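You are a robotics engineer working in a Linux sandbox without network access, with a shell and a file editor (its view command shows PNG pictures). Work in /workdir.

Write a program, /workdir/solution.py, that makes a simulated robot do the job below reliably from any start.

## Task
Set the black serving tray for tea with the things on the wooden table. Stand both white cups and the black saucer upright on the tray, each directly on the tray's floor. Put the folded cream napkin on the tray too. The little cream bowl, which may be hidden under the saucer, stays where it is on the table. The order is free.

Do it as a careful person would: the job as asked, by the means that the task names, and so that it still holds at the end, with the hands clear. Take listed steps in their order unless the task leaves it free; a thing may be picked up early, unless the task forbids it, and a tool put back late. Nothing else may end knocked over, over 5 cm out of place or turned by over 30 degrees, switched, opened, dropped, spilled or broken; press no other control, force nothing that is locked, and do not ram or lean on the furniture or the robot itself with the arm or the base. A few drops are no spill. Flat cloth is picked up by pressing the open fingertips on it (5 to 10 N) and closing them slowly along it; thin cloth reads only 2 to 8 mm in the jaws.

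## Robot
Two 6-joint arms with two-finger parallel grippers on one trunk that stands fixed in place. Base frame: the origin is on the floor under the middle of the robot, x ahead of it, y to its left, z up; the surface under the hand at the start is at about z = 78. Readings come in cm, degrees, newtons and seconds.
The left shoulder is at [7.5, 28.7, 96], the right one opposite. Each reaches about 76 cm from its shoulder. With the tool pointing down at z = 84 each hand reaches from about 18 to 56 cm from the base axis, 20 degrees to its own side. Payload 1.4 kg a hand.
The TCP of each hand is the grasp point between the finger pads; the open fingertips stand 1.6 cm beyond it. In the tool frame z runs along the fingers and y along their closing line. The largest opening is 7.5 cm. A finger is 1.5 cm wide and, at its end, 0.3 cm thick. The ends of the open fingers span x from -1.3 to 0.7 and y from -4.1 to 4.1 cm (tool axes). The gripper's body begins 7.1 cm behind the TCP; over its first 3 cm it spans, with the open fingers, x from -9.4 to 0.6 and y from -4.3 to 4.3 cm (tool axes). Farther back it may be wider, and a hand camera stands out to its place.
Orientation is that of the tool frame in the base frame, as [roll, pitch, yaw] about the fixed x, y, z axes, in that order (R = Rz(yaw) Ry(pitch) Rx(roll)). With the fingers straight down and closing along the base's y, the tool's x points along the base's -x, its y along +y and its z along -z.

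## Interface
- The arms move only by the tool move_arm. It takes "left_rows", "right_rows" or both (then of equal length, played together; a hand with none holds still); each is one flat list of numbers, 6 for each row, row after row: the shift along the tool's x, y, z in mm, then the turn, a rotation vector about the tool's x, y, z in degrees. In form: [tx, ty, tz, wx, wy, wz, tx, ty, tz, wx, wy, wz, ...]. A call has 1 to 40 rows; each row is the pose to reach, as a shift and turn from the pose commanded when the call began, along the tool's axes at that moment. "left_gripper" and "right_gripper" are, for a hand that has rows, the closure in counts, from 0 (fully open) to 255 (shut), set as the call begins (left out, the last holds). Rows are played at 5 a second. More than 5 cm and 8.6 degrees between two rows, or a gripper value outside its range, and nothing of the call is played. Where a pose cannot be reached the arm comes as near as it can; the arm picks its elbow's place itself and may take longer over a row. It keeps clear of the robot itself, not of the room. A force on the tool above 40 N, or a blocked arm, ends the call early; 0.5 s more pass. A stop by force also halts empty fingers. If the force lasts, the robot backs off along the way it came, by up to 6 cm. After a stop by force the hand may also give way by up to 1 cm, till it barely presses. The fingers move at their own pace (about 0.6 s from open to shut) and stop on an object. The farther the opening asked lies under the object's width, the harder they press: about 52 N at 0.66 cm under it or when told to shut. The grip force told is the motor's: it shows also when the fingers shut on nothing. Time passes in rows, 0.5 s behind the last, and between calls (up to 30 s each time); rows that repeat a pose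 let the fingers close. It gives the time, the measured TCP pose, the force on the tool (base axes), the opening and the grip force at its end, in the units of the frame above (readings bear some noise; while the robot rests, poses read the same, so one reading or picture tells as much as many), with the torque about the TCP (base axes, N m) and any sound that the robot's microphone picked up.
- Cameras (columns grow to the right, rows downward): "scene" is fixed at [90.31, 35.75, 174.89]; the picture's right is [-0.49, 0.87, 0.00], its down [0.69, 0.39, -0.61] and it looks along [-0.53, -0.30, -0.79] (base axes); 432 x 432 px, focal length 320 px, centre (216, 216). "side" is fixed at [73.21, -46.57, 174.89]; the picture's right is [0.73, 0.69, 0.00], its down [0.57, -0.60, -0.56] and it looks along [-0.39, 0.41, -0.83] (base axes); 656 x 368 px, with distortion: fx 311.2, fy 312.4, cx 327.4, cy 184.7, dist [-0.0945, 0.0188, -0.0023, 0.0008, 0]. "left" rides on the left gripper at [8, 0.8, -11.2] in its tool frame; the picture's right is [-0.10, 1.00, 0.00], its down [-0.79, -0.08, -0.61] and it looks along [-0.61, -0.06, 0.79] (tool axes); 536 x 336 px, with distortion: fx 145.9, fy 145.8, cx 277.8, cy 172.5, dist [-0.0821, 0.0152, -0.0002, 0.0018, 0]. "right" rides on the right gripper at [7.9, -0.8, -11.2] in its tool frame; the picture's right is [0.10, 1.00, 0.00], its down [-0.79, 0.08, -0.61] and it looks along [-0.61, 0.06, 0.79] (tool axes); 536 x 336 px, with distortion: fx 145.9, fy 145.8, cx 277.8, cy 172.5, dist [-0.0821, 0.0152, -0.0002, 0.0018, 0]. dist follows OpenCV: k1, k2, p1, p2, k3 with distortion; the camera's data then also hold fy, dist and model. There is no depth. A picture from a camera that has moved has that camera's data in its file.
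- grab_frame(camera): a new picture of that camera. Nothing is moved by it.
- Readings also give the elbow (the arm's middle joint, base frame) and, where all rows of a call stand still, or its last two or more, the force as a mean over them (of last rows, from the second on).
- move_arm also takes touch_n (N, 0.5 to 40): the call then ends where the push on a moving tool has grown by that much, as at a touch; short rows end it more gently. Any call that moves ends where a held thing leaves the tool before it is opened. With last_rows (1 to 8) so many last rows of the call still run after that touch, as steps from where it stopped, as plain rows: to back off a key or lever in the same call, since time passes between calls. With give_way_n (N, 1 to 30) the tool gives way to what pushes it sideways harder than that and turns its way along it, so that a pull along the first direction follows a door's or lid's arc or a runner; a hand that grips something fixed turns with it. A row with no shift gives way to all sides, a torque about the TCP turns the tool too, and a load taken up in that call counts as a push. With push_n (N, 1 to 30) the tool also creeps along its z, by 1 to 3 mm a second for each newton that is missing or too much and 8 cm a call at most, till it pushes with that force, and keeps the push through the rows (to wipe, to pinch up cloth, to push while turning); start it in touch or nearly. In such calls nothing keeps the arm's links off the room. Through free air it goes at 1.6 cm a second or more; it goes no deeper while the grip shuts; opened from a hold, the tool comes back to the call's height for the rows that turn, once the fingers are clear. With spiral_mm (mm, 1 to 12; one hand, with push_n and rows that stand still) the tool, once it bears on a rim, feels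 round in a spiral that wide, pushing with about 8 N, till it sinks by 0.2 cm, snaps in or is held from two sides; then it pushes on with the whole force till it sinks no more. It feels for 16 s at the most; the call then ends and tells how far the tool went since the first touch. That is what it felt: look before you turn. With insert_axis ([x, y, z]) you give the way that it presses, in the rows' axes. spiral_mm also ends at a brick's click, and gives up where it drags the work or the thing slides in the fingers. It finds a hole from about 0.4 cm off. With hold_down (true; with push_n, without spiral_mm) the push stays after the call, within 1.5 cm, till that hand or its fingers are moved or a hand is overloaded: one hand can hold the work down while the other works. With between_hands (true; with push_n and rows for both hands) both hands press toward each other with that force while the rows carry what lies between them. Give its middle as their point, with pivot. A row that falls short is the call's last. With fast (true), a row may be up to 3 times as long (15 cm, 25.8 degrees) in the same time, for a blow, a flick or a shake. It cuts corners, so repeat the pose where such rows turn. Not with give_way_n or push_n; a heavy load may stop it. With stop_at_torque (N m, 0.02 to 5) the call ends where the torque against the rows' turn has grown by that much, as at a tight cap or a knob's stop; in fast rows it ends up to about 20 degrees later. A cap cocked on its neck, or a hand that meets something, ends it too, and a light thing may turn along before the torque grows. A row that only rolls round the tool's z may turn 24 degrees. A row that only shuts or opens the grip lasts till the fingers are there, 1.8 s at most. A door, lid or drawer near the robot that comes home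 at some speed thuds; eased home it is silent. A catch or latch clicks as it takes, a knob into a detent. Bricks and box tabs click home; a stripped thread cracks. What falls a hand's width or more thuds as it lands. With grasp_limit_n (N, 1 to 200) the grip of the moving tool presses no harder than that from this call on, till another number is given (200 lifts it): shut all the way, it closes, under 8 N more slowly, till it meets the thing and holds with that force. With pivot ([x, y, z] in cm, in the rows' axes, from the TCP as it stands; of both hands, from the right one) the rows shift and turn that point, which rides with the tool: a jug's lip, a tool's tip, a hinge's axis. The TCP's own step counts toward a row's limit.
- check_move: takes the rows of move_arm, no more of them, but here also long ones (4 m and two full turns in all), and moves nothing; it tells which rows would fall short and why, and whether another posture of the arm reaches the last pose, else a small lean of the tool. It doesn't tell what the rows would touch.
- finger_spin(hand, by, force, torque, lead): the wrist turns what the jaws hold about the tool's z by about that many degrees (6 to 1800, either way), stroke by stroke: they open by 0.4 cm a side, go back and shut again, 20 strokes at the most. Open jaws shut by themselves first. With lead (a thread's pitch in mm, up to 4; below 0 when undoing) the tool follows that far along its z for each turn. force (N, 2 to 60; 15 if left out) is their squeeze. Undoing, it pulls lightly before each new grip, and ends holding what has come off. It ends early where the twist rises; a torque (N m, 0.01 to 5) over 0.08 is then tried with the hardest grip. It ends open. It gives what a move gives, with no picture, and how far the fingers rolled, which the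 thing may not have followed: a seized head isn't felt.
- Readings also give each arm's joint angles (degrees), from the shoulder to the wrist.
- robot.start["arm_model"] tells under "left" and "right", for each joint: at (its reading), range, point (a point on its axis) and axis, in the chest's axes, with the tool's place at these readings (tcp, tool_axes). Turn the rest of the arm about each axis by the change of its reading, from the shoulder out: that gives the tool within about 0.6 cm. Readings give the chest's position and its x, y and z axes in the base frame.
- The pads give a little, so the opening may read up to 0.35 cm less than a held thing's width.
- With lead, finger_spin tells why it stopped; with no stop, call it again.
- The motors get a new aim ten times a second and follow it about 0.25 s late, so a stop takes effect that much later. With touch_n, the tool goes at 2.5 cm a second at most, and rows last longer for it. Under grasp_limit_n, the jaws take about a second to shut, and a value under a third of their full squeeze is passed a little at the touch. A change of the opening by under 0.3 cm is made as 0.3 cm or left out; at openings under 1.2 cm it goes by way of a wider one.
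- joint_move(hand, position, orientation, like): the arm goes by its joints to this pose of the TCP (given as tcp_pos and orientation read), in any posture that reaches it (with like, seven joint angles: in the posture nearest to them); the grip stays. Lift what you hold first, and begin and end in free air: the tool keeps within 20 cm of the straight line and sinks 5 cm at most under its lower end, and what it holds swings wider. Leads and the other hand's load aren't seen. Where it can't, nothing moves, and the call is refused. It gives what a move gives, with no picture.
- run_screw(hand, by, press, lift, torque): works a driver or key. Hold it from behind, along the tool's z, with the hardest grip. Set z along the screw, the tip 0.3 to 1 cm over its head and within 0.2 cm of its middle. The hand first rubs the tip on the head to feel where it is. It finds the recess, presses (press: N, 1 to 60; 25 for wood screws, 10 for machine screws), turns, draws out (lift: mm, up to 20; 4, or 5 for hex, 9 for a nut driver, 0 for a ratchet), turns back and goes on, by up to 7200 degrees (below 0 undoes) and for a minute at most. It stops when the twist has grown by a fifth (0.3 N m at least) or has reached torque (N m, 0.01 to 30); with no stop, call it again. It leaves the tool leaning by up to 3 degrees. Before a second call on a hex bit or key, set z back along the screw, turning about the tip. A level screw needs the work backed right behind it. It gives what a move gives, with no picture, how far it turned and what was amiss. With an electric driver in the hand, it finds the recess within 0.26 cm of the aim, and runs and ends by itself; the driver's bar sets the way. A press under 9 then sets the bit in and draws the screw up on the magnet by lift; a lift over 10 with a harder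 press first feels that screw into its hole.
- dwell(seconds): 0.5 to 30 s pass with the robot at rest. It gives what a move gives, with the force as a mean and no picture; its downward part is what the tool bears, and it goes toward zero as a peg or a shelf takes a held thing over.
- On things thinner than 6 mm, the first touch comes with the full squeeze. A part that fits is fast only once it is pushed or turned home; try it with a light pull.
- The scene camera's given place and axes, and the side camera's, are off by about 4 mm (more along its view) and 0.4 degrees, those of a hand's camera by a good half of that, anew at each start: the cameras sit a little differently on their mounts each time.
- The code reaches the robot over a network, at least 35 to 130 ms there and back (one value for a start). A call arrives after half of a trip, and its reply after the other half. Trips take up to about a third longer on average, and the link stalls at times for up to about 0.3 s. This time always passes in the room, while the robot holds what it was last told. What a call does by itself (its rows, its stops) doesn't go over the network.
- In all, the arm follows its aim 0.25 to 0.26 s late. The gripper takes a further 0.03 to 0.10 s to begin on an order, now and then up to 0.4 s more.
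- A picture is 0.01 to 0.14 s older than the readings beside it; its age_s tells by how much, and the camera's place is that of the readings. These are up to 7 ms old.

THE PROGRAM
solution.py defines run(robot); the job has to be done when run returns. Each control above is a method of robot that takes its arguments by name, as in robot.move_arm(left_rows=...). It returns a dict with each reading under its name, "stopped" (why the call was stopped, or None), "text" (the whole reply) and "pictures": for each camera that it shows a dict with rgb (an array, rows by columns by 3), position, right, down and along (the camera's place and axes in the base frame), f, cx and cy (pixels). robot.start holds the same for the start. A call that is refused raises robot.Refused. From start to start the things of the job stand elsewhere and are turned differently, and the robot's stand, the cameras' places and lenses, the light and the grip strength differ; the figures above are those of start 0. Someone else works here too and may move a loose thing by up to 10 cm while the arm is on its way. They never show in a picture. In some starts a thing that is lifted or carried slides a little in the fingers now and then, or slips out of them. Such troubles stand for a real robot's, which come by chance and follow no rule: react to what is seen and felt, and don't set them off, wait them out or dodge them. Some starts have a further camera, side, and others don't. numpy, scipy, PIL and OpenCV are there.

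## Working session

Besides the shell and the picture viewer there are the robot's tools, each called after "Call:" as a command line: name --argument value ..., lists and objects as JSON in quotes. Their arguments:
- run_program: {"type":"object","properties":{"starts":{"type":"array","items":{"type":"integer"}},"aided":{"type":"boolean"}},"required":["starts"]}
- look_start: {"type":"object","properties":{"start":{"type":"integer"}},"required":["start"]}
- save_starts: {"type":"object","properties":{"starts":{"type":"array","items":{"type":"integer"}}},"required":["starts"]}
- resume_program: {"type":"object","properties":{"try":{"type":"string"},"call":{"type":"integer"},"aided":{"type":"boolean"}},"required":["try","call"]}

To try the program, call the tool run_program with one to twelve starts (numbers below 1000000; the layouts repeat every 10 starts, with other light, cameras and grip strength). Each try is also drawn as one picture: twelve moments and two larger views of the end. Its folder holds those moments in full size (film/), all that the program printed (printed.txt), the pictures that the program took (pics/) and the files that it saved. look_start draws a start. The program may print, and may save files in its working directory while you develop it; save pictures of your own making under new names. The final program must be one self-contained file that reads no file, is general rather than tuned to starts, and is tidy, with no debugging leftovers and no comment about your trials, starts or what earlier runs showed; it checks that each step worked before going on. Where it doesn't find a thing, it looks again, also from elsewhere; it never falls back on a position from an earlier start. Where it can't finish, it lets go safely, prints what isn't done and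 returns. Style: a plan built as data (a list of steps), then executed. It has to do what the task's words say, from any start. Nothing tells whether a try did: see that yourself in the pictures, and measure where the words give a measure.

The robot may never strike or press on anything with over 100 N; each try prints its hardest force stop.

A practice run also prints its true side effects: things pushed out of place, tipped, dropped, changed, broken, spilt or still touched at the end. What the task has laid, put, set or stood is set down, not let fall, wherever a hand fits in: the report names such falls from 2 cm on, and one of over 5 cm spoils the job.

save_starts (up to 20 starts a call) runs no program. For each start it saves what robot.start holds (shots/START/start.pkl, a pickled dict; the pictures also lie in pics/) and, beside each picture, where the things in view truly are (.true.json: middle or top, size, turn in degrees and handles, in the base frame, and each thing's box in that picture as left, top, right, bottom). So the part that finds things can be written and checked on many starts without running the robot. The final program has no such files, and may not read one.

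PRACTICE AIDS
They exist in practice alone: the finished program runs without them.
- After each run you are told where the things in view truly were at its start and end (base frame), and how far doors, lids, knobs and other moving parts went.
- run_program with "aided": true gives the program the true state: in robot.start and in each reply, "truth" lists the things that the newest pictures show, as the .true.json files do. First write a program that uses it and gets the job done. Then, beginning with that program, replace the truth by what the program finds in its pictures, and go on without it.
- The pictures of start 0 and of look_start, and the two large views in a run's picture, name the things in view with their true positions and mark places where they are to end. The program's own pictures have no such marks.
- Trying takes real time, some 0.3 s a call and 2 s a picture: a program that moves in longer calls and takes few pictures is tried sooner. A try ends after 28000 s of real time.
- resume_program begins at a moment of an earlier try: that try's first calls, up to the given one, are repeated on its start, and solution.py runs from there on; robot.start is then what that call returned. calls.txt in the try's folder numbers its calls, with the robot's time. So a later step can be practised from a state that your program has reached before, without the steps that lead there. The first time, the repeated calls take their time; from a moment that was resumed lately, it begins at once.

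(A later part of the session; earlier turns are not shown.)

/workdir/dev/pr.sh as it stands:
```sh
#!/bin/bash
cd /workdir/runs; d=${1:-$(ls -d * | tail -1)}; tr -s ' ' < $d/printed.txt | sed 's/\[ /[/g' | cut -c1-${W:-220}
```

```bash
cd /workdir; W=250 dev/pr.sh 016_start2 | head -106 | grep -v "swing<travel\|move<rise"
```

```text
4 | SCENE | tray[47.3 -0.4 78. ] e[0.2 0.1 0. ] y0 | saucer[48. -39.6 81. ] e[0. 0.4 0. ] | napkin[67.8 -33.5 78. ] e[-0.1 0.5] h[10.1 5.5] y67 | bowl[48. -39.6 78. ] e[0. 0.4 0. ] | cup[31.9 -43.9 78. ] e[-0.4 0.3 0. ] y1 | cup[47.1 26.9 78. ] e[0.1
 ARRANGE saucer[56.9 -3.6] napkin[39.8 5. ]y14 cup[38.8 -10.4] cup[55.2 10. ] gap 1.2
 TRANSFER right tilt 57 [-6.8 0. 1.8] 312.0 348.0
 6 DISH [47.7 -40. 80.7] e[-0.3 0. -0.3] q0.54 s0.93
7 r move<pick_dish t22 [40.8 -32.1 85.2] el134 Fz 2.1 w 3.5 
 8 DISH [48.4 -40.9 80.2] e[0.4 -0.9 -0.8] q0.50 s0.93
9 r move<pick_dish t25 [44.1 -36. 82. ] el133 Fz 2.5 w 3.5 
10 r grip<pick_dish t28 [44.5 -36.1 82.5] el132 Fz 1.6 w 0.76 [saucer [48.3 -40.2 81.1 -90. 4. ]] [tasting bowl [48.1 -40.1 78.2 -90. 4. ]]
11 r move<set_dish t30 [43.2 -35.7 84. ] el132 Fz -3.4 w 0.74 [saucer [47. -39.7 81.9 -89. 11. ]] [tasting bowl [48. -40. 78. -90. 0.]]
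12 r set_dish<set_saucer t35 [50.3 -2.2 82.6] el89 Fz -0.2 w 0.74 [saucer [55.8 -3.4 80.5 -53. 9. ]]
15 r move<release_dish t36 [50.2 -2.2 82.2] el90 Fz 0.0 w 0.74 [saucer [55.8 -3.4 80.2 -54. 8. ]]
16 r touch_down<release_dish t39 [50.6 -2.1 80.3] el90 Fz 2.4 w 0.74 [saucer [56.1 -3.4 78.6 -54. 5. ]]
17 r grip<release_dish t42 [50.6 -2.1 80.3] el90 Fz -0.4 w 1.54 [saucer [56. -3.4 78.4 -54. 3. ]]
18 r move<release_dish t44 [47.1 -1.5 82.3] el93 Fz -1.4 w 1.54 [saucer [55.9 -3.5 78.3 -54. 0. ]]
23 | SCENE | tray[47.5 -1.1 78. ] e[0.4 -0.6 0. ] y0 | saucer[56.8 -3.6 78.3] e[0.9 -0.1 0. ] | napkin[68. -34.3 78. ] e[0.1 -0.3] h[10.1 5.5] y67 | bowl[48.1 -40.4 78. ] e[0.1 -0.4 0. ] | cup[47.3 26.2 78. ] e[0.3 -0.4 -0. ] y-3 | cup[32.1 -44.6 78.
 DRAG [0. 2. 0.]
25 r move<travel t65 [66.9 -32.4 87.6] el74 Fz 1.8 w 0.0 
 26 PLUMB [-1.5 -0.6]
27 r move<slide_napkin t68 [67.1 -32.5 81.2] el77 Fz 1.9 w 0.0 
28 r touch_down<slide_napkin t70 [68. -32.7 79.5] el78 Fz 3.8 w 0.0 [napkin [68.7 -34. 79. 27. ]]
29 r move<slide_napkin t72 [68.2 -31.2 79.5] el78 Fz 1.7 w 0.0 [napkin [69. -32.9 79. 27. ]]
30 r move<slide_napkin t74 [67.4 -30.8 81.7] el72 Fz -2.0 w 0.0 [napkin [68.8 -32.7 79.2 27. ]]
34 | SCENE | tray[47.5 -1.1 78. ] e[0.4 -0.6 0. ] y0 | saucer[56.9 -3.6 78.3] e[1. -0.1 0. ] | napkin[68.8 -33. 78. ] e[0.1 -0.3] h[10.1 5.5] y67 | bowl[48.1 -40.4 78. ] e[0.1 -0.4 0. ] | cup[47.3 26.2 78. ] e[0.3 -0.4 0. ] y-3 | cup[32.1 -44.6 78. ]
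 DRAG [-2. 0. 0.]
36 r move<travel t91 [64.7 -32.5 87.5] el51 Fz 1.2 w 0.0 
 37 PLUMB [-0.3 0.5]
38 r move<slide_napkin t93 [64.6 -32.7 81.4] el61 Fz 1.6 w 0.0 
39 r touch_down<slide_napkin t96 [65.2 -32.8 79.7] el62 Fz 5.0 w 0.0 [napkin [69.2 -32.8 79.1 27. ]]
40 r move<slide_napkin t98 [63.8 -32.8 79.8] el72 Fz 0.5 w 0.0 [napkin [67.9 -32.7 79.2 27. ]]
41 r move<slide_napkin t100 [63. -32.8 82.7] el63 Fz -1.4 w 0.0 [napkin [67.3 -32.6 79.2 27. ]]
45 | SCENE | tray[47.5 -1.1 78. ] e[0.4 -0.6 0. ] y0 | saucer[56.8 -3.6 78.3] e[0.9 -0.1 0. ] | napkin[67.4 -32.9 78. ] e[0.1 -0.3] h[10.1 5.5] y67 | bowl[48.1 -40.4 78. ] e[0.1 -0.4 0. ] | cup[47.3 26.2 78. ] e[0.3 -0.4 0. ] y-3 | cup[32.1 -44.6 78.
 DRAG [0. 0. 0.]
 ARRANGE napkin[39.5 4.4]y14 cup[55.7 9.6] cup[39. -11.2] gap 1.1
47 r move<travel t116 [64.3 -37.2 87.3] el50 Fz 2.1 w 7.5 
 48 PLUMB [-0.8 -0.1]
49 r move<pinch_napkin t118 [64.4 -37.1 82.1] el58 Fz 1.7 w 7.5 
 50 PLUMB [-0.8 0. ]
51 r move<pinch_napkin t120 [64.4 -37.3 79.9] el60 Fz 2.2 w 7.5 
52 r press<press_until t122 [64.5 -37.3 79.7] el60 Fz 5.3 w 7.5 
53 r press<press_until t124 [64.5 -37.3 79.7] el61 Fz 7.7 w 7.5 
54 r grip<pinch_napkin t125 [64.6 -37.4 79.7] el61 Fz 6.5 w 5.98 [napkin [67.3 -33. 79.5 26. ]]
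55 r grip<pinch_napkin t131 [64.6 -37.4 79.7] el61 Fz 6.9 w 4.53 [napkin [67.2 -33.3 80.3 24. ]]
56 r grip<pinch_napkin t133 [64.7 -37.5 79.7] el61 Fz 6.0 w 2.99 [napkin [67.1 -33.3 80.9 22. ]]
57 r grip<pinch_napkin t134 [64.8 -37.5 79.7] el61 Fz 6.4 w 1.38 [napkin [67. -33.5 81.2 20. ]]
58 r grip<pinch_napkin t140 [64.8 -37.4 79.7] el61 Fz 6.5 w 0.62 
59 r press<pinch_napkin t142 [65. -37.4 80. ] el60 Fz 1.8 w 0.62 
60 r move<pinch_napkin t145 [64.6 -34.5 86.6] el51 Fz -2.3 w 0.62 [napkin [66.2 -32.2 87.5 15. ]]
61 r move<pinch_napkin t149 [60.5 -30. 97.5] el47 Fz -3.0 w 0.62 [napkin [60.7 -29.9 98.4 7. ]]
62 r swing<lay_napkin t157 [34.1 -0.4 97.3] el80 Fz 1.9 w 0.46 [napkin [34.5 -0.8 98.4 6. ]]
63 r swing<lay_napkin t159 [30.4 1. 97.5] el83 Fz 1.6 w 0.46 [napkin [30.8 0.8 98.4 7. ]]
 66 PLUMB [-1.8 -2.8]
67 r lay_napkin<set_napkin t166 [44.8 5.3 80.7] el53 Fz 1.4 w 0.46 [napkin [40.7 3.4 81.7 20. ]]
68 r press<press_until t168 [44.8 5.3 80.6] el53 Fz 5.5 w 0.46 
69 r grip<lay_napkin t174 [44.7 5.3 80.5] el52 Fz 3.2 w 2.05 
70 r grip<lay_napkin t176 [44.6 5.3 80.5] el52 Fz 4.7 w 3.93 [napkin [40.9 3.6 81.3 23. ]]
71 r grip<lay_napkin t182 [44.6 5.4 80.5] el52 Fz 4.9 w 6.03 [napkin [41.3 4.2 81. 24. ]]
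72 r grip<lay_napkin t183 [44.6 5.4 80.5] el52 Fz 5.1 w 7.5 
73 r press<lay_napkin t185 [44.8 5.5 80.7] el52 Fz 0.6 w 7.5 
74 r move<lay_napkin t187 [44.2 4.9 85.7] el49 Fz -1.7 w 7.5 
79 | SCENE | tray[47.5 -1.1 78. ] e[0.4 -0.6 0. ] y1 | saucer[56.8 -3.5 78.3] e[0.9 0. 0. ] | napkin[40.9 4.1 78.3] e[-0.7 -0.2] h[9.2 5.6] y25 | bowl[48.1 -40.4 78. ] e[0.1 -0.4 0. ] | cup[47.3 26.2 78. ] e[0.3 -0.4 0. ] y-3 | cup[32.1 -44.6 78. ] e
 ARRANGE cup[56. 9.8] cup[39.6 -10.4] gap 1.5
 TRANSFER left tilt 21 [-0.3 -4.3 5.2] 312.0 264.0
81 l move<travel t211 [43.5 23.6 90.8] el102 Fz 0.8 w 4.39 
 82 DISH [47.9 25.8 77.7] e[1. -0.8 -0.3] y-3 q0.72 s0.95
83 l move<pick_dish t213 [44.7 23.1 88.3] el104 Fz 2.4 w 4.39 
 84 DISH [47.8 25.8 77.6] e[0.8 -0.8 -0.4] y-3 q0.71 s0.93
85 l move<pick_dish t215 [44.5 23. 82.7] el110 Fz 2.6 w 4.39 
86 l grip<pick_dish t219 [44.7 23.2 82.8] el110 Fz 2.5 w 0.67 [small cup [47.5 26.1 78. 0. 3. ]]
87 l move<set_dish t221 [43.7 23. 86.3] el106 Fz -5.2 w 0.67 [small cup [46.4 25.6 81.1 -1. 6. ]]
88 l set_dish<set_cup t224 [52. 10.8 87.8] el60 Fz -2.4 w 0.67 [small cup [55.6 10.9 82.8 -49. 4. ]]
91 l move<release_dish t226 [51.7 10.4 85.2] el65 Fz -0.5 w 0.67 [small cup [55.3 10.6 80.1 -49. 4. ]]
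92 l touch_down<release_dish t228 [52.2 10.2 83.2] el68 Fz 2.7 w 0.67 [small cup [55.8 10.3 78.3 -49. 3. ]]
93 l grip<release_dish t230 [52.2 10.2 83.2] el68 Fz 0.7 w 2.37 [small cup [55.6 10.5 78.3 -49. 0. ]]
94 l move<release_dish t233 [52.3 10.1 87.8] el58 Fz -1.8 w 2.37 
99 | SCENE | tray[47.7 -1.1 78. ] e[0.6 -0.6 0. ] y1 | saucer[57. -3.5 78.3] e[1.1 -0. 0. ] | napkin[41.1 3.8 78.3] e[-0.4 -0.5] h[9. 5.8] y29 | bowl[48.4 -40.5 78. ] e[0.4 -0.5 0. ] | cup[32.4 -44.8 78. ] e[0.1 -0.6 -0. ] y1 | cup[56.2 10. 78.3] e[0
 ARRANGE cup[41. -10.] gap 3.0
 TRANSFER right tilt 9 [-0.3 -4.3 5.3] 60.0 60.0
 101 DISH [32.5 -44.8 79.1] e[0.1 -0.6 1.1] y1 q0.80 s0.91
102 r move<pick_dish t252 [36.1 -47.3 88.9] el96 Fz 0.9 w 4.39 
 103 DISH [32.4 -44.8 79. ] e[0.1 -0.6 1. ] y1 q0.79 s0.88
104 r move<pick_dish t255 [36.1 -47.1 84. ] el103 Fz 1.1 w 4.39 
105 r grip<pick_dish t258 [35.9 -47. 83.8] el103 Fz 1.3 w 0.62 [large cup [32.6 -44.3 78. 73. 0. ]]
106 r move<set_dish t260 [36.4 -47.5 87. ] el98 Fz -4.0 w 0.62 [large cup [33.4 -44.8 81. 72. 2. ]]
107 r set_dish<set_cup t265 [44.6 -12.3 87.1] el71 Fz -1.2 w 0.62 [large cup [41.4 -9.8 81. 72. 2. ]]
110 r move<release_dish t266 [44.2 -12.5 85.3] el75 Fz -0.4 w 0.62 [large cup [41. -10. 79.2 72. 2. ]]
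```

View /workdir/runs/016_start2/film.png

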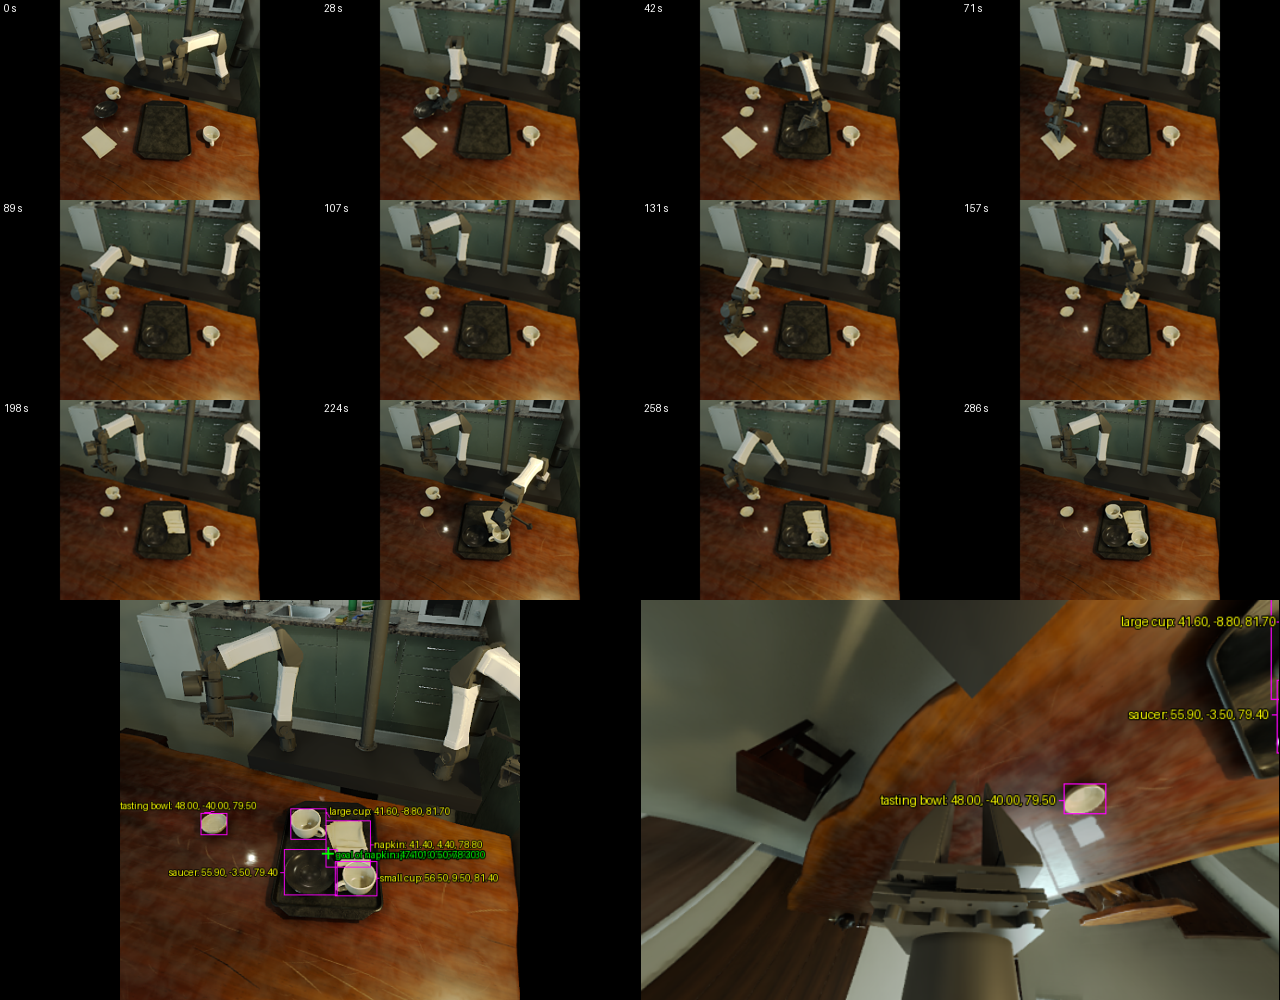

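```bash
cd /workdir; ls; ls runs | tail -5; wc -l src/*; cat dev/mk.sh; cat src/a_geom.py src/b_kin.py
```

```text
dev
pics
runs
shots
solution.py
src
start0
012_start0
013_start0
014_start0
015_start2
016_start2
  121 src/a_geom.py
   80 src/b_kin.py
  333 src/c_see.py
  270 src/d_plan.py
  135 src/e_arm.py
  313 src/f_job.py
   60 src/z_debug.py
 1312 total
#!/bin/bash
# mk.sh [clean]
cd /workdir/src
if [ "$1" = clean ]; then cat [a-y]_*.py > ../solution.py; else cat [a-z]_*.py > ../solution.py; fi
python3 -c "import ast;ast.parse(open('/workdir/solution.py').read())"; python3 -m pyflakes ../solution.py 2>/dev/null; wc -l ../solution.py
"""Sets the serving tray for tea: saucer, napkin and both cups.

Lengths are in cm, angles in degrees, forces in N; places are in the base frame.
"""
from dataclasses import dataclass, field, replace
from itertools import product

import cv2
import numpy as np
from scipy.ndimage import map_coordinates
from scipy.spatial.transform import Rotation
from scipy.special import logsumexp

UP = np.array([0.0, 0.0, 1.0])
TABLE_Z = 78.0
FLOOR_Z = TABLE_Z + 0.3              # the tray's floor


class Trouble(Exception):
    """A step did not go as planned."""


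# ---------------------------------------------------------------- geometry

def heading(angle):
    """Level unit vectors at these angles from the base's x."""
    a = np.radians(angle)
    return np.stack([np.cos(a), np.sin(a), np.zeros_like(a)], -1)


def turn(axis, angle):
    """Rotation matrices about the axis "x", "y" or "z"."""
    a = np.radians(angle)
    vectors = np.multiply.outer(a, np.eye(3)["xyz".index(axis)])
    return Rotation.from_rotvec(vectors.reshape(-1, 3)).as_matrix().reshape(np.shape(a) + (3, 3))


def tool_frame(head, tilt=0.0, roll=0.0):
    """Fingers pointing down, leant by tilt toward head, then rolled about themselves."""
    return turn("z", head) @ turn("y", -np.asarray(tilt)) @ np.diag([-1.0, 1.0, -1.0]) @ turn("z", roll)


def wrap(angle, period=360.0):
    return (angle + period / 2) % period - period / 2


def length(v):
    return np.linalg.norm(v, axis=-1)


def grid(*axes):
    """All combinations of the given values, one to a row."""
    return np.stack(np.meshgrid(*axes, indexing="ij"), -1).reshape(-1, len(axes)).astype(float)


def climb(score, start, spread, rounds=12, batch=240):
    """Maximises a batched score near start by the cross-entropy method."""
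    rng = np.random.default_rng(0)
    best = mean = np.array(start, float)
    root = np.diag(np.array(spread, float))
    for _ in range(rounds):
        tries = mean + rng.standard_normal((batch, len(mean))) @ root
        tries[0] = best
        values = score(tries)
        order = np.argsort(-values)[:batch // 8]
        best, value = tries[order[0]], values[order[0]]
        steps = tries[order] - mean
        root = np.linalg.cholesky(0.7 * steps.T @ steps / len(steps) + 0.3 * root.T @ root
                                  + 1e-9 * np.eye(len(mean))).T
        mean = tries[order].mean(0)
    return best, value


def box_depth(points, half):
    """How deep points (in a box's own axes) lie inside it; below 0 outside."""
    over = np.abs(points[..., :2]) - half
    return -length(np.maximum(over, 0)) - np.minimum(over.max(-1), 0)


def lathe(profile, count=36):
    """Points on the surface made by spinning (radius, height) pairs about z."""
    ring = heading(np.arange(count) * 360 / count)
    return np.concatenate([r * ring + z * UP for r, z in profile])


def mirrored(corners):
    """A quarter's corners, mirrored into all four quarters."""
    return np.concatenate([np.array(corners, float) * (sx, sy, 1) for sx in (1, -1) for sy in (1, -1)])


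# ---------------------------------------------------------------- the things

PROFILES = {                         # outer (radius, height), from foot to rim
    "cup": [(2.2, 0.0), (2.9, 0.8), (3.65, 2.0), (4.2, 3.5), (4.5, 5.0), (4.62, 6.6)],
    "saucer": [(4.2, 0.0), (7.5, 2.1), (7.5, 2.3)],
    "bowl": [(2.5, 0.0), (3.7, 1.5), (4.25, 3.0)],
}
RADIUS = {kind: profile[-1][0] for kind, profile in PROFILES.items()}
HEIGHT = {kind: profile[-1][1] for kind, profile in PROFILES.items()}
HANDLE = np.array([[5.6, 0, 5.6], [6.4, 0, 5.5], [7.0, 0, 4.9], [7.0, 0, 4.0], [6.3, 0, 3.1]])
TRAY_FLOOR = np.array([16.8, 13.3])  # half sizes
TRAY_OUTER = np.array([21.6, 15.15])
TRAY_HEIGHT = 2.3
NAPKIN = np.array([9.8, 5.4])
SHAPES = {kind: lathe(profile) for kind, profile in PROFILES.items()}
SHAPES["tray"] = mirrored([(21.6, 9.3, 2.1), (18.2, 14.4, 2.2), (17.0, 15.15, 2.2), (17.6, 14.2, 0)])
SHAPES["napkin"] = mirrored([(*NAPKIN, 0.3)])


@dataclass
class Thing:
    kind: str
    foot: np.ndarray                 # the middle of its underside
    yaw: float = 0.0                 # long axis of tray or napkin, handle of a cup
    half: np.ndarray = field(default_factory=NAPKIN.copy)   # the napkin's half sizes as it lies

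    def to_base(self, points):
        return points @ turn("z", self.yaw).T + self.foot

    def to_own(self, points):
        return (points - self.foot) @ turn("z", self.yaw)


# ---------------------------------------------------------------- the arms' build

YAW_AXIS = {"left": np.array([6.0, 30.0, 96.0]), "right": np.array([6.0, -30.0, 96.0])}
SHOULDER_OUT, UPPER_ARM, FOREARM, FOREARM_BEND = 2.0, 26.4, 25.224, 13.76
WRIST_LINK = 7.4
TCP_FROM_WRIST = np.array([4.4, 0.0, 16.65])


def joints_for(hand, tcp, frame):
    """Inverse kinematics: azimuth, shoulder, elbow, wrist pitch, wrist side, roll."""
    x, z = frame[..., 0], frame[..., 2]
    wrist = tcp - frame @ TCP_FROM_WRIST - YAW_AXIS[hand]
    azimuth = np.degrees(np.arctan2(wrist[..., 1], wrist[..., 0]))
    outward, across = heading(azimuth), heading(azimuth + 90)
    side = np.arcsin(np.clip((z * across).sum(-1), -1, 1))
    pitch = np.arctan2(-z[..., 2], (z * outward).sum(-1))
    x0 = -np.sin(pitch)[..., None] * outward - np.cos(pitch)[..., None] * UP
    roll = np.arctan2((x * np.cross(z, x0)).sum(-1), (x * x0).sum(-1))
    out = length(wrist[..., :2]) - WRIST_LINK * np.cos(pitch) - SHOULDER_OUT
    high = wrist[..., 2] + WRIST_LINK * np.sin(pitch)
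    bend = np.arccos(np.clip((out ** 2 + high ** 2 - UPPER_ARM ** 2 - FOREARM ** 2)
                             / (2 * UPPER_ARM * FOREARM), -1, 1))
    shoulder = np.arctan2(out, high) - np.arctan2(FOREARM * np.sin(bend), UPPER_ARM + FOREARM * np.cos(bend))
    shoulder, elbow, pitch, side, roll = np.degrees(np.broadcast_arrays(shoulder, bend, pitch, side, roll))
    elbow = elbow + FOREARM_BEND
    return np.stack([azimuth, shoulder, elbow, pitch - shoulder - elbow + 90, side, roll], -1)


def skeleton(hand, joints):
    """Forward kinematics: the shoulder, elbow, two wrist points and TCP, and the tool's frame."""
    azimuth, shoulder, elbow, wrist, side, roll = joints

    def dipped(angle):
        return np.cos(np.radians(angle)) * heading(azimuth) - np.sin(np.radians(angle)) * UP

    pitch = shoulder + elbow + wrist - 90
    side, roll = np.radians([side, roll])
    z = np.cos(side) * dipped(pitch) + np.sin(side) * heading(azimuth + 90)
    x = np.cos(roll) * dipped(pitch + 90) + np.sin(roll) * np.cross(z, dipped(pitch + 90))
    frame = np.column_stack([x, np.cross(z, x), z])
    links = [YAW_AXIS[hand] + SHOULDER_OUT * heading(azimuth), UPPER_ARM * dipped(shoulder - 90),
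             FOREARM * dipped(shoulder + elbow - 90 - FOREARM_BEND), WRIST_LINK * dipped(pitch),
             frame @ TCP_FROM_WRIST]
    return np.cumsum(links, 0), frame


def slack(hand, tcp, frame):
    """Degrees left before a joint ends, or the arm is too stretched or too folded to be trusted."""
    _, _, elbow, wrist, side, roll = np.moveaxis(joints_for(hand, tcp, frame), -1, 0)
    return np.min(np.broadcast_arrays(elbow - 36, 150 - elbow, 84 - abs(wrist), 75 - abs(side), 112 - abs(roll),
                                      4 * (length((tcp - YAW_AXIS[hand])[..., :2]) - 19)), axis=0)


def overhead(hand, tcp, frame, z, wanted=6):
    """The TCP raised to z, and drawn toward the shoulder as far as the arm needs."""
    inward = YAW_AXIS[hand] - tcp
    inward = np.r_[inward[:2] / length(inward[:2]), 0]
    places = np.r_[tcp[:2], max(z, tcp[2])] + np.arange(20)[:, None] * inward
    return places[np.minimum(slack(hand, places, frame), wanted).argmax()]


def gripper_parts(opening):
    """The gripper as convex clouds in the tool's frame: two fingers, body, housing, camera."""
    finger = np.array([(x, opening / 2 + y, 1.6 - back) for back in np.linspace(0, 7.5, 5)
                       for x in (0.7, -1.3 - 0.35 * back) for y in (0, 0.3 + 0.32 * back)])
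    body = grid([0.6, -2.7, -6.0, -9.4], [-4.3, 0, 4.3], [-7.1, -10.1])
    housing = lathe([(4.3, -13.0), (4.3, -18.0)], 8) + (-4.4, 0, 0)
    camera = grid([6.8, 10.2], [-2.2, 2.2], [-10.6, -13.8])
    return [finger, finger * (1, -1, 1), body, housing, camera]


def arm_parts(hand, tcp, frame, opening):
    """A whole arm as convex clouds in the base frame."""
    bones = skeleton(hand, joints_for(hand, tcp, frame))[0]
    ball = lathe([(4.2, -4.2), (6.0, 0.0), (4.2, 4.2)], 8)
    bones[4] = tcp + frame @ (-4.4, 0, -14)
    return ([np.r_[a + ball, b + ball] for a, b in zip(bones, bones[1:])]
            + [tcp + part @ frame.T for part in gripper_parts(opening)])
```

```bash
cd /workdir; cat src/c_see.py
```

```text
# ---------------------------------------------------------------- seeing

SEARCH_CELL = 0.5
SEARCH_X = np.arange(8.0, 100.0, SEARCH_CELL)
SEARCH_Y = np.arange(-72.0, 72.0, SEARCH_CELL)
TABLE_X, TABLE_Y = (18.0, 92.0), (-62.0, 60.0)       # where things are looked for
PALE = ("cup", "napkin", "bowl")


class View:
    """A picture with its camera, and maps of how pale and how wooden each pixel looks."""

    def __init__(self, picture, in_the_way=(), trust=1.0):
        self.trust = trust
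        self.place = np.array(picture["position"], float)
        axes = np.array([picture["right"], picture["down"], picture["along"]], float).T
        self.axes = Rotation.from_matrix(axes).as_matrix()
        self.focal = np.array([picture["f"], picture.get("fy", picture["f"])], float)
        self.centre = np.array([picture["cx"], picture["cy"]], float) - 0.5
        self.lens = np.array(picture.get("dist", np.zeros(5)), float)
        self.rgb = np.asarray(picture["rgb"])[..., :3]
        soft = cv2.GaussianBlur(self.rgb.astype(np.float32), (0, 0), 0.7)
        self.wood = (soft[..., 0] - soft[..., 1]) / (soft.sum(2) + 20) / 0.1
        self.pale = np.log(soft[..., 2] + 15) / 0.5
        self.light = np.log(soft.mean(2) + 10) / 0.3
        self.open = np.ones(self.wood.shape, np.float32)     # 0 where the robot is in the way
        for cloud in in_the_way:
            self.cover(cloud)

    def cover(self, cloud):
        """Marks what lies behind a convex cloud as out of sight."""
        cloud = cloud[(cloud - self.place) @ self.axes[:, 2] > 1]
        if len(cloud) > 2:
            hull = cv2.convexHull(np.round(self.project(cloud)).astype(np.int32))
            cv2.fillConvexPoly(self.open, hull, 0)
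            cv2.polylines(self.open, [hull], True, 0, 3)

    def project(self, points):
        q = (points - self.place) @ self.axes
        depth = np.maximum(q[..., 2], 1e-3)
        x, y = q[..., 0] / depth, q[..., 1] / depth
        r2 = np.minimum(x * x + y * y, 9.0)
        k1, k2, p1, p2, k3 = self.lens
        gain = 1 + r2 * (k1 + r2 * (k2 + r2 * k3))
        bent = np.stack([x * gain + 2 * p1 * x * y + p2 * (r2 + 2 * x * x),
                         y * gain + 2 * p2 * x * y + p1 * (r2 + 2 * y * y)], -1)
        return np.clip(bent * self.focal + self.centre, -3000, 3000)

    def rays(self, pixels):
        matrix = np.array([[self.focal[0], 0, self.centre[0]], [0, self.focal[1], self.centre[1]], [0, 0, 1]])
        flat = cv2.undistortPointsIter(np.asarray(pixels, float).reshape(-1, 1, 2), matrix, self.lens,
                                       None, None, (3, 40, 1e-6)).reshape(-1, 2)
        rays = np.c_[flat, np.ones(len(flat))] @ self.axes.T
        return rays / length(rays)[:, None]

    @staticmethod
    def read(image, pixels):
        return map_coordinates(image, [pixels[..., 1], pixels[..., 0]], order=1, cval=0.0)

    def from_above(self, image, z):
        """The image as it would look from straight above, for things at height z."""
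        x, y = np.meshgrid(SEARCH_X, SEARCH_Y, indexing="ij")
        pixels = self.project(np.stack([x, y, np.full_like(x, z)], -1)).astype(np.float32)
        return cv2.remap(image, pixels[..., 0], pixels[..., 1], cv2.INTER_LINEAR)

    def silhouette(self, cloud, count):
        """Points along the outline of a convex cloud, and the outward normals in the picture."""
        pixels = self.project(cloud)
        hull = cv2.convexHull(pixels.astype(np.float32), returnPoints=False)[:, 0]
        hull = np.r_[hull, hull[0]]
        run = np.r_[0, np.cumsum(length(np.diff(pixels[hull], axis=0)))]

        def at(share):
            return np.stack([np.interp(share * run[-1], run, cloud[hull, k], period=run[-1]) for k in range(3)], -1)

        share = (np.arange(count) + 0.5) / count
        along = self.project(at(share + 0.3 / count)) - self.project(at(share - 0.3 / count))
        normals = along[:, ::-1] * (1, -1) / (length(along)[:, None] + 1e-9)
        points = at(share)
        return points, normals * np.sign(((self.project(points) - pixels.mean(0)) * normals).sum())

    def contrast(self, kind, points, normals, reach):
        """How like an edge of that kind of thing each point looks (-1..1), and whether it is in sight."""
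        pixels = self.project(points)
        inner, outer = pixels - reach * normals, pixels + reach * normals
        if kind in PALE:
            step = self.read(self.pale, inner) - self.read(self.pale, outer)
        else:
            step = 1.5 * (self.read(self.wood, outer) - self.read(self.wood, inner))
        seen = np.minimum(self.read(self.open, inner), self.read(self.open, outer)) > 0.99
        return seen * step / (np.abs(step) + 0.6), seen


@dataclass
class Sighting:
    thing: Thing
    quality: float                   # mean contrast along the part of the outline in sight
    seen: float                      # that part's share
    fits: list = None                # the single views' sightings behind a merged one


def fit_outline(view, guess):
    """Shifts, sizes and turns a thing on its level until its outline lies on the picture's edges."""
    kind, thing, size = guess.kind, guess, np.ones(3)
    spread = np.array([1.2, 1.2] + {"tray": [0.015, 2.0], "napkin": [0.05, 4.0, 0.05]}.get(kind, [0.025]))
    cloud = SHAPES[kind] * np.r_[guess.half / NAPKIN, 1]

    def unpack(x):
        x = np.pad(x, ((0, 0), (0, 5 - x.shape[1])))
        none = np.zeros(len(x))
        return np.c_[x[:, :2], none], np.exp(np.c_[x[:, 2] + x[:, 4], x[:, 2] - x[:, 4], none]), x[:, 3]

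    for reach, share in ((2.5, 1.0), (1.4, 0.3)):
        points, normals = view.silhouette(thing.to_base(cloud * size), 96 if kind == "tray" else 56)
        own = thing.to_own(points)

        def edges(x):
            shift, stretch, yaw = unpack(x)
            moved = (own * stretch[:, None]) @ turn("z", thing.yaw + yaw).transpose(0, 2, 1)
            return view.contrast(kind, moved + (thing.foot + shift)[:, None], normals, reach)

        best = climb(lambda x: edges(x)[0].mean(1) - 0.003 * length(x / spread) ** 2,
                     np.zeros(len(spread)), share * spread, rounds=6, batch=200)[0]
        values, seen = edges(best[None])
        shift, stretch, yaw = (part[0] for part in unpack(best[None]))
        thing, size = replace(thing, foot=thing.foot + shift, yaw=thing.yaw + yaw), size * stretch
    if kind == "napkin":
        thing.half = guess.half * size[:2]
    return Sighting(thing, values.sum() / max(seen.sum(), 1), seen.mean())


def candidates(views, kind, z, count):
    """The likeliest places of a thing with its foot at z: alike inside, unlike just outside."""
    size = {"tray": 30, "napkin": 14, "saucer": 11}.get(kind, 8)
    span = np.arange(-size, size + 0.01, SEARCH_CELL)
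    cells = grid(span, span, [0]).reshape(len(span), len(span), 3)
    level = z + {"tray": 2.0, "napkin": 0.3, "cup": 4.5}.get(kind, 2.2)
    looks = sight = 0
    for view in views:
        plain = np.clip((1.5 - view.wood) / 0.8, 0, 1)
        white = np.clip((view.pale - np.percentile(view.pale, 99) + 2.0) / 1.2, 0, 1)
        image = {"tray": plain, "saucer": plain * (1 - white)}.get(kind, plain * white)
        looks = looks + view.from_above((image * view.open).astype(np.float32), level)
        sight = sight + view.from_above(view.open, level)
    looks = np.where(sight > 0.5, looks / np.maximum(sight, 0.5), 0.4).astype(np.float32)
    yaws = {"tray": np.arange(0, 180, 5), "napkin": np.arange(0, 180, 10)}.get(kind, [0])
    scores = []
    for yaw in yaws:
        own = cells @ turn("z", yaw)
        if kind == "tray":
            depth = box_depth(own, TRAY_OUTER - (0.8, 0))
        elif kind == "napkin":
            depth = box_depth(own, NAPKIN)
        else:
            depth = RADIUS[kind] - length(own)
        inside, around = (depth > 0.3) & (depth < 5), (depth < -0.5) & (depth > -2.8)
        scores.append(cv2.filter2D(looks, -1, (inside / inside.sum() - around / around.sum()).astype(np.float32)))
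    best, which = np.max(scores, 0), np.argmax(scores, 0)
    x, y = np.meshgrid(SEARCH_X, SEARCH_Y, indexing="ij")
    best[(x < TABLE_X[0]) | (x > TABLE_X[1]) | (y < TABLE_Y[0]) | (y > TABLE_Y[1])] = -1
    found = []
    for _ in range(count):
        i = np.unravel_index(best.argmax(), best.shape)
        if best[i] > 0.15:
            found.append(Thing(kind, np.array([x[i], y[i], z]), float(yaws[which[i]])))
        best[np.hypot(x - x[i], y - y[i]) < 7] = -1
    return found


def handle_direction(views, cups):
    """The direction of a cup's handle; cups holds the cup as it lies in each view."""
    angles = np.arange(0, 360, 5)
    total = np.zeros(len(angles))
    for view, cup in zip(views, cups):
        body = np.zeros(view.wood.shape, np.float32)
        outline = view.project(view.silhouette(SHAPES["cup"] * (1.1, 1.1, 1.02) + cup.foot, 40)[0])
        cv2.fillConvexPoly(body, np.round(outline).astype(np.int32), 1)
        pixels = view.project(HANDLE @ turn("z", angles).transpose(0, 2, 1) + cup.foot)
        shown = view.read(view.open * (1 - body), pixels) > 0.5
        pale = view.read(view.pale, pixels)
        sides = [np.where(np.roll(shown, k, 0), np.roll(pale, k, 0), -np.inf) for k in (4, -4)]
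        beside = np.where(np.isfinite(np.maximum(*sides)), np.maximum(*sides), pale)
        total += np.where(shown, np.clip(pale - beside, -0.5, 1.5) - 0.2, 0).mean(1)
    return float(angles[(total + 0.5 * (np.roll(total, 1) + np.roll(total, -1))).argmax()])


def fit_dish(view, guess, span):
    """A cup's or saucer's place as a hand camera sees it: free in height and, a little, in lean."""
    kind, rim = guess.kind, HEIGHT[guess.kind] * UP
    ring = heading(np.arange(0, 360, 9))
    x = np.zeros(5)

    def placed(points, x):
        lean = Rotation.from_rotvec(np.radians(np.c_[x[:, 3:], np.zeros(len(x))])).as_matrix()
        return (points - rim) @ lean.transpose(0, 2, 1) + (guess.foot + rim + x[:, :3])[:, None]

    for stage, reach in enumerate((4.0, 2.5, 1.5)):
        cloud = placed(SHAPES[kind], x[None])[0]
        points, normals = view.silhouette(cloud, 56)
        lean = Rotation.from_rotvec(np.radians([x[3], x[4], 0])).as_matrix()
        own = (points - guess.foot - rim - x[:3]) @ lean + rim

        def score(tries):
            values, seen = view.contrast(kind, placed(own, tries), normals, reach)
            total = values.sum(1) / np.maximum(seen.sum(1), 30)
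            if kind == "cup" and stage:
                on, within, below = (view.project(placed(r * ring + rim - z * UP, tries))
                                     for r, z in ((4.42, 0), (3.8, 0), (5.0, 0)))
                ridge = view.read(view.light, on) - (view.read(view.light, within) + view.read(view.light, below)) / 2
                total = total + 0.4 * (view.read(view.open, on) * ridge / (np.abs(ridge) + 1)).mean(1)
            return total - 0.01 * length(tries[:, 2:] / (1.0, 4.0, 4.0)) ** 2

        if stage == 0:
            steps = np.arange(-span, span + 0.01, 0.35)
            tries = grid(steps, steps, [-1.2, -0.6, 0, 0.6, 1.2], [0], [0])
            x = tries[score(tries).argmax()]
        x = climb(score, x, np.array([0.4, 0.4, 0.4, 3, 3]) / (1 + stage), rounds=8)[0]
    values, seen = view.contrast(kind, placed(own, x[None]), normals, reach)
    return Sighting(replace(guess, foot=guess.foot + x[:3]), values.sum() / max(seen.sum(), 1), seen.mean())


def plumb_error(view):
    """The turn that takes a hand camera's read axes to its true ones, from the room's upright edges.

    Returns None where too few edges agree."""
    grey = cv2.cvtColor(np.ascontiguousarray(view.rgb), cv2.COLOR_RGB2GRAY) / 255.0
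    lines = cv2.createLineSegmentDetector().detect((255 * grey ** 0.6).astype(np.uint8))[0]
    if lines is None:
        return None
    ends = lines.reshape(-1, 2, 2).astype(float)
    size = length(ends[:, 0] - ends[:, 1])
    rays = view.rays(ends).reshape(-1, 2, 3)
    normals = np.cross(rays[:, 0], rays[:, 1])
    normals /= length(normals)[:, None] + 1e-12
    level = length(rays.mean(1)[:, :2])
    keep = (size > 12) & (level > 0.5) & (np.abs(normals[:, 2]) < 0.22 * level) & (view.read(view.open, ends.mean(1)) > 0.99)
    normals, size, level = normals[keep], size[keep], level[keep]
    steps = np.radians(np.arange(-8, 8.01, 0.15))
    uprights = grid(steps, steps, [1])
    misfit = np.degrees(uprights @ normals.T / level) / (0.35 + 12 / size)
    best = (np.exp(-0.5 * misfit ** 2) @ size).argmax()
    if (np.abs(misfit[best]) < 2).sum() < 5 or np.abs(uprights[best, :2]).max() >= steps[-1]:
        return None
    return Rotation.from_rotvec([uprights[best, 1], -uprights[best, 0], 0]).as_matrix()


@dataclass
class Scene:
    tray: Thing = None
    saucer: Thing = None
    napkin: Thing = None
    bowl: Thing = None
    cups: list = field(default_factory=list)

    def solids(self, *but):
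        things = [self.tray, self.saucer, self.bowl, *self.cups]
        return [t for t in things if t is not None and not any(t is b for b in but)]

    def depth_on_tray(self, points):
        return box_depth(self.tray.to_own(points), TRAY_FLOOR)

    def missing(self):
        return ([kind for kind in ("tray", "saucer", "napkin") if getattr(self, kind) is None]
                + ["cup"] * (2 - len(self.cups)))


def sight(views, guess, offsets=None):
    """One thing fitted in every view, and the merged result; offsets are the views' own errors."""
    offsets = np.zeros((len(views), 3)) if offsets is None else offsets
    fits = [fit_outline(view, replace(guess, foot=guess.foot + offset)) for view, offset in zip(views, offsets)]
    weights = np.array([view.trust * fit.seen ** 2 * max(fit.quality - 0.3, 0.01) ** 2 + 1e-9
                        for view, fit in zip(views, fits)])
    weights /= weights.sum()

    def mean(values):
        return weights @ np.array(values)

    thing = replace(guess, foot=mean([fit.thing.foot for fit in fits] - offsets),
                    yaw=mean([fit.thing.yaw for fit in fits]), half=mean([fit.thing.half for fit in fits]))
    return Sighting(thing, mean([fit.quality for fit in fits]), mean([fit.seen for fit in fits]), fits)


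def best_of(sightings, least):
    good = [s for s in sightings if s.quality >= least and s.seen > 0.3]
    return max(good, key=lambda s: s.quality * s.seen ** 0.3, default=None)


def read_scene(views, before):
    """Finds all things in the views; before is the scene as last known."""
    scene = Scene()
    tray = best_of([sight(views, guess) for guess in candidates(views, "tray", TABLE_Z, 2)], 0.42)
    if tray is None:
        return scene
    scene.tray = tray.thing
    offsets = np.array([(fit.thing.foot - tray.thing.foot) * (fit.quality > 0.42 and fit.seen > 0.5) for fit in tray.fits])

    def level(guess):
        return replace(guess, foot=np.r_[guess.foot[:2], FLOOR_Z if scene.depth_on_tray(guess.foot) > 0 else TABLE_Z])

    napkin = best_of([sight(views, level(guess), offsets) for guess in candidates(views, "napkin", TABLE_Z, 2)], 0.5)
    scene.napkin = napkin and napkin.thing

    rounds = []
    for guess in candidates(views, "cup", TABLE_Z, 9):
        if scene.napkin and box_depth(scene.napkin.to_own(guess.foot), scene.napkin.half) > 1.0:
            continue
        cup = best_of([sight(views, level(guess), offsets)], 0.5)
        if scene.depth_on_tray(guess.foot) < 0:
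            bowl = best_of([sight(views, replace(guess, kind="bowl"), offsets)], 0.5)
            former = before.bowl is not None and bowl and length(bowl.thing.foot - before.bowl.foot) < 3
            if bowl and (cup is None or bowl.quality + 0.15 * former > cup.quality + 0.03):
                cup = bowl
        if cup and all(length(cup.thing.foot - other.thing.foot) > 6 for other in rounds):
            rounds.append(cup)
    rounds.sort(key=lambda s: -s.quality)
    scene.bowl = next((s.thing for s in rounds if s.thing.kind == "bowl"), None)
    for cup in [s for s in rounds if s.thing.kind == "cup"][:2]:
        cup.thing.yaw = handle_direction(views, [fit.thing for fit in cup.fits])
        scene.cups.append(cup.thing)

    z = TABLE_Z + (HEIGHT["bowl"] if scene.bowl is None else 0)
    saucer = best_of([sight(views, guess, offsets) for guess in candidates(views, "saucer", z, 3)], 0.58)
    if saucer:
        scene.saucer = saucer.thing
        scene.bowl = scene.bowl or Thing("bowl", np.r_[saucer.thing.foot[:2], TABLE_Z])
    elif before.saucer and before.tray and before.depth_on_tray(before.saucer.foot) > 0:
        own = before.tray.to_own(before.saucer.foot)
        if abs(wrap(before.tray.yaw - scene.tray.yaw)) > 90:
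            own[:2] *= -1
        scene.saucer = Thing("saucer", scene.tray.to_base(own))
    return scene
```

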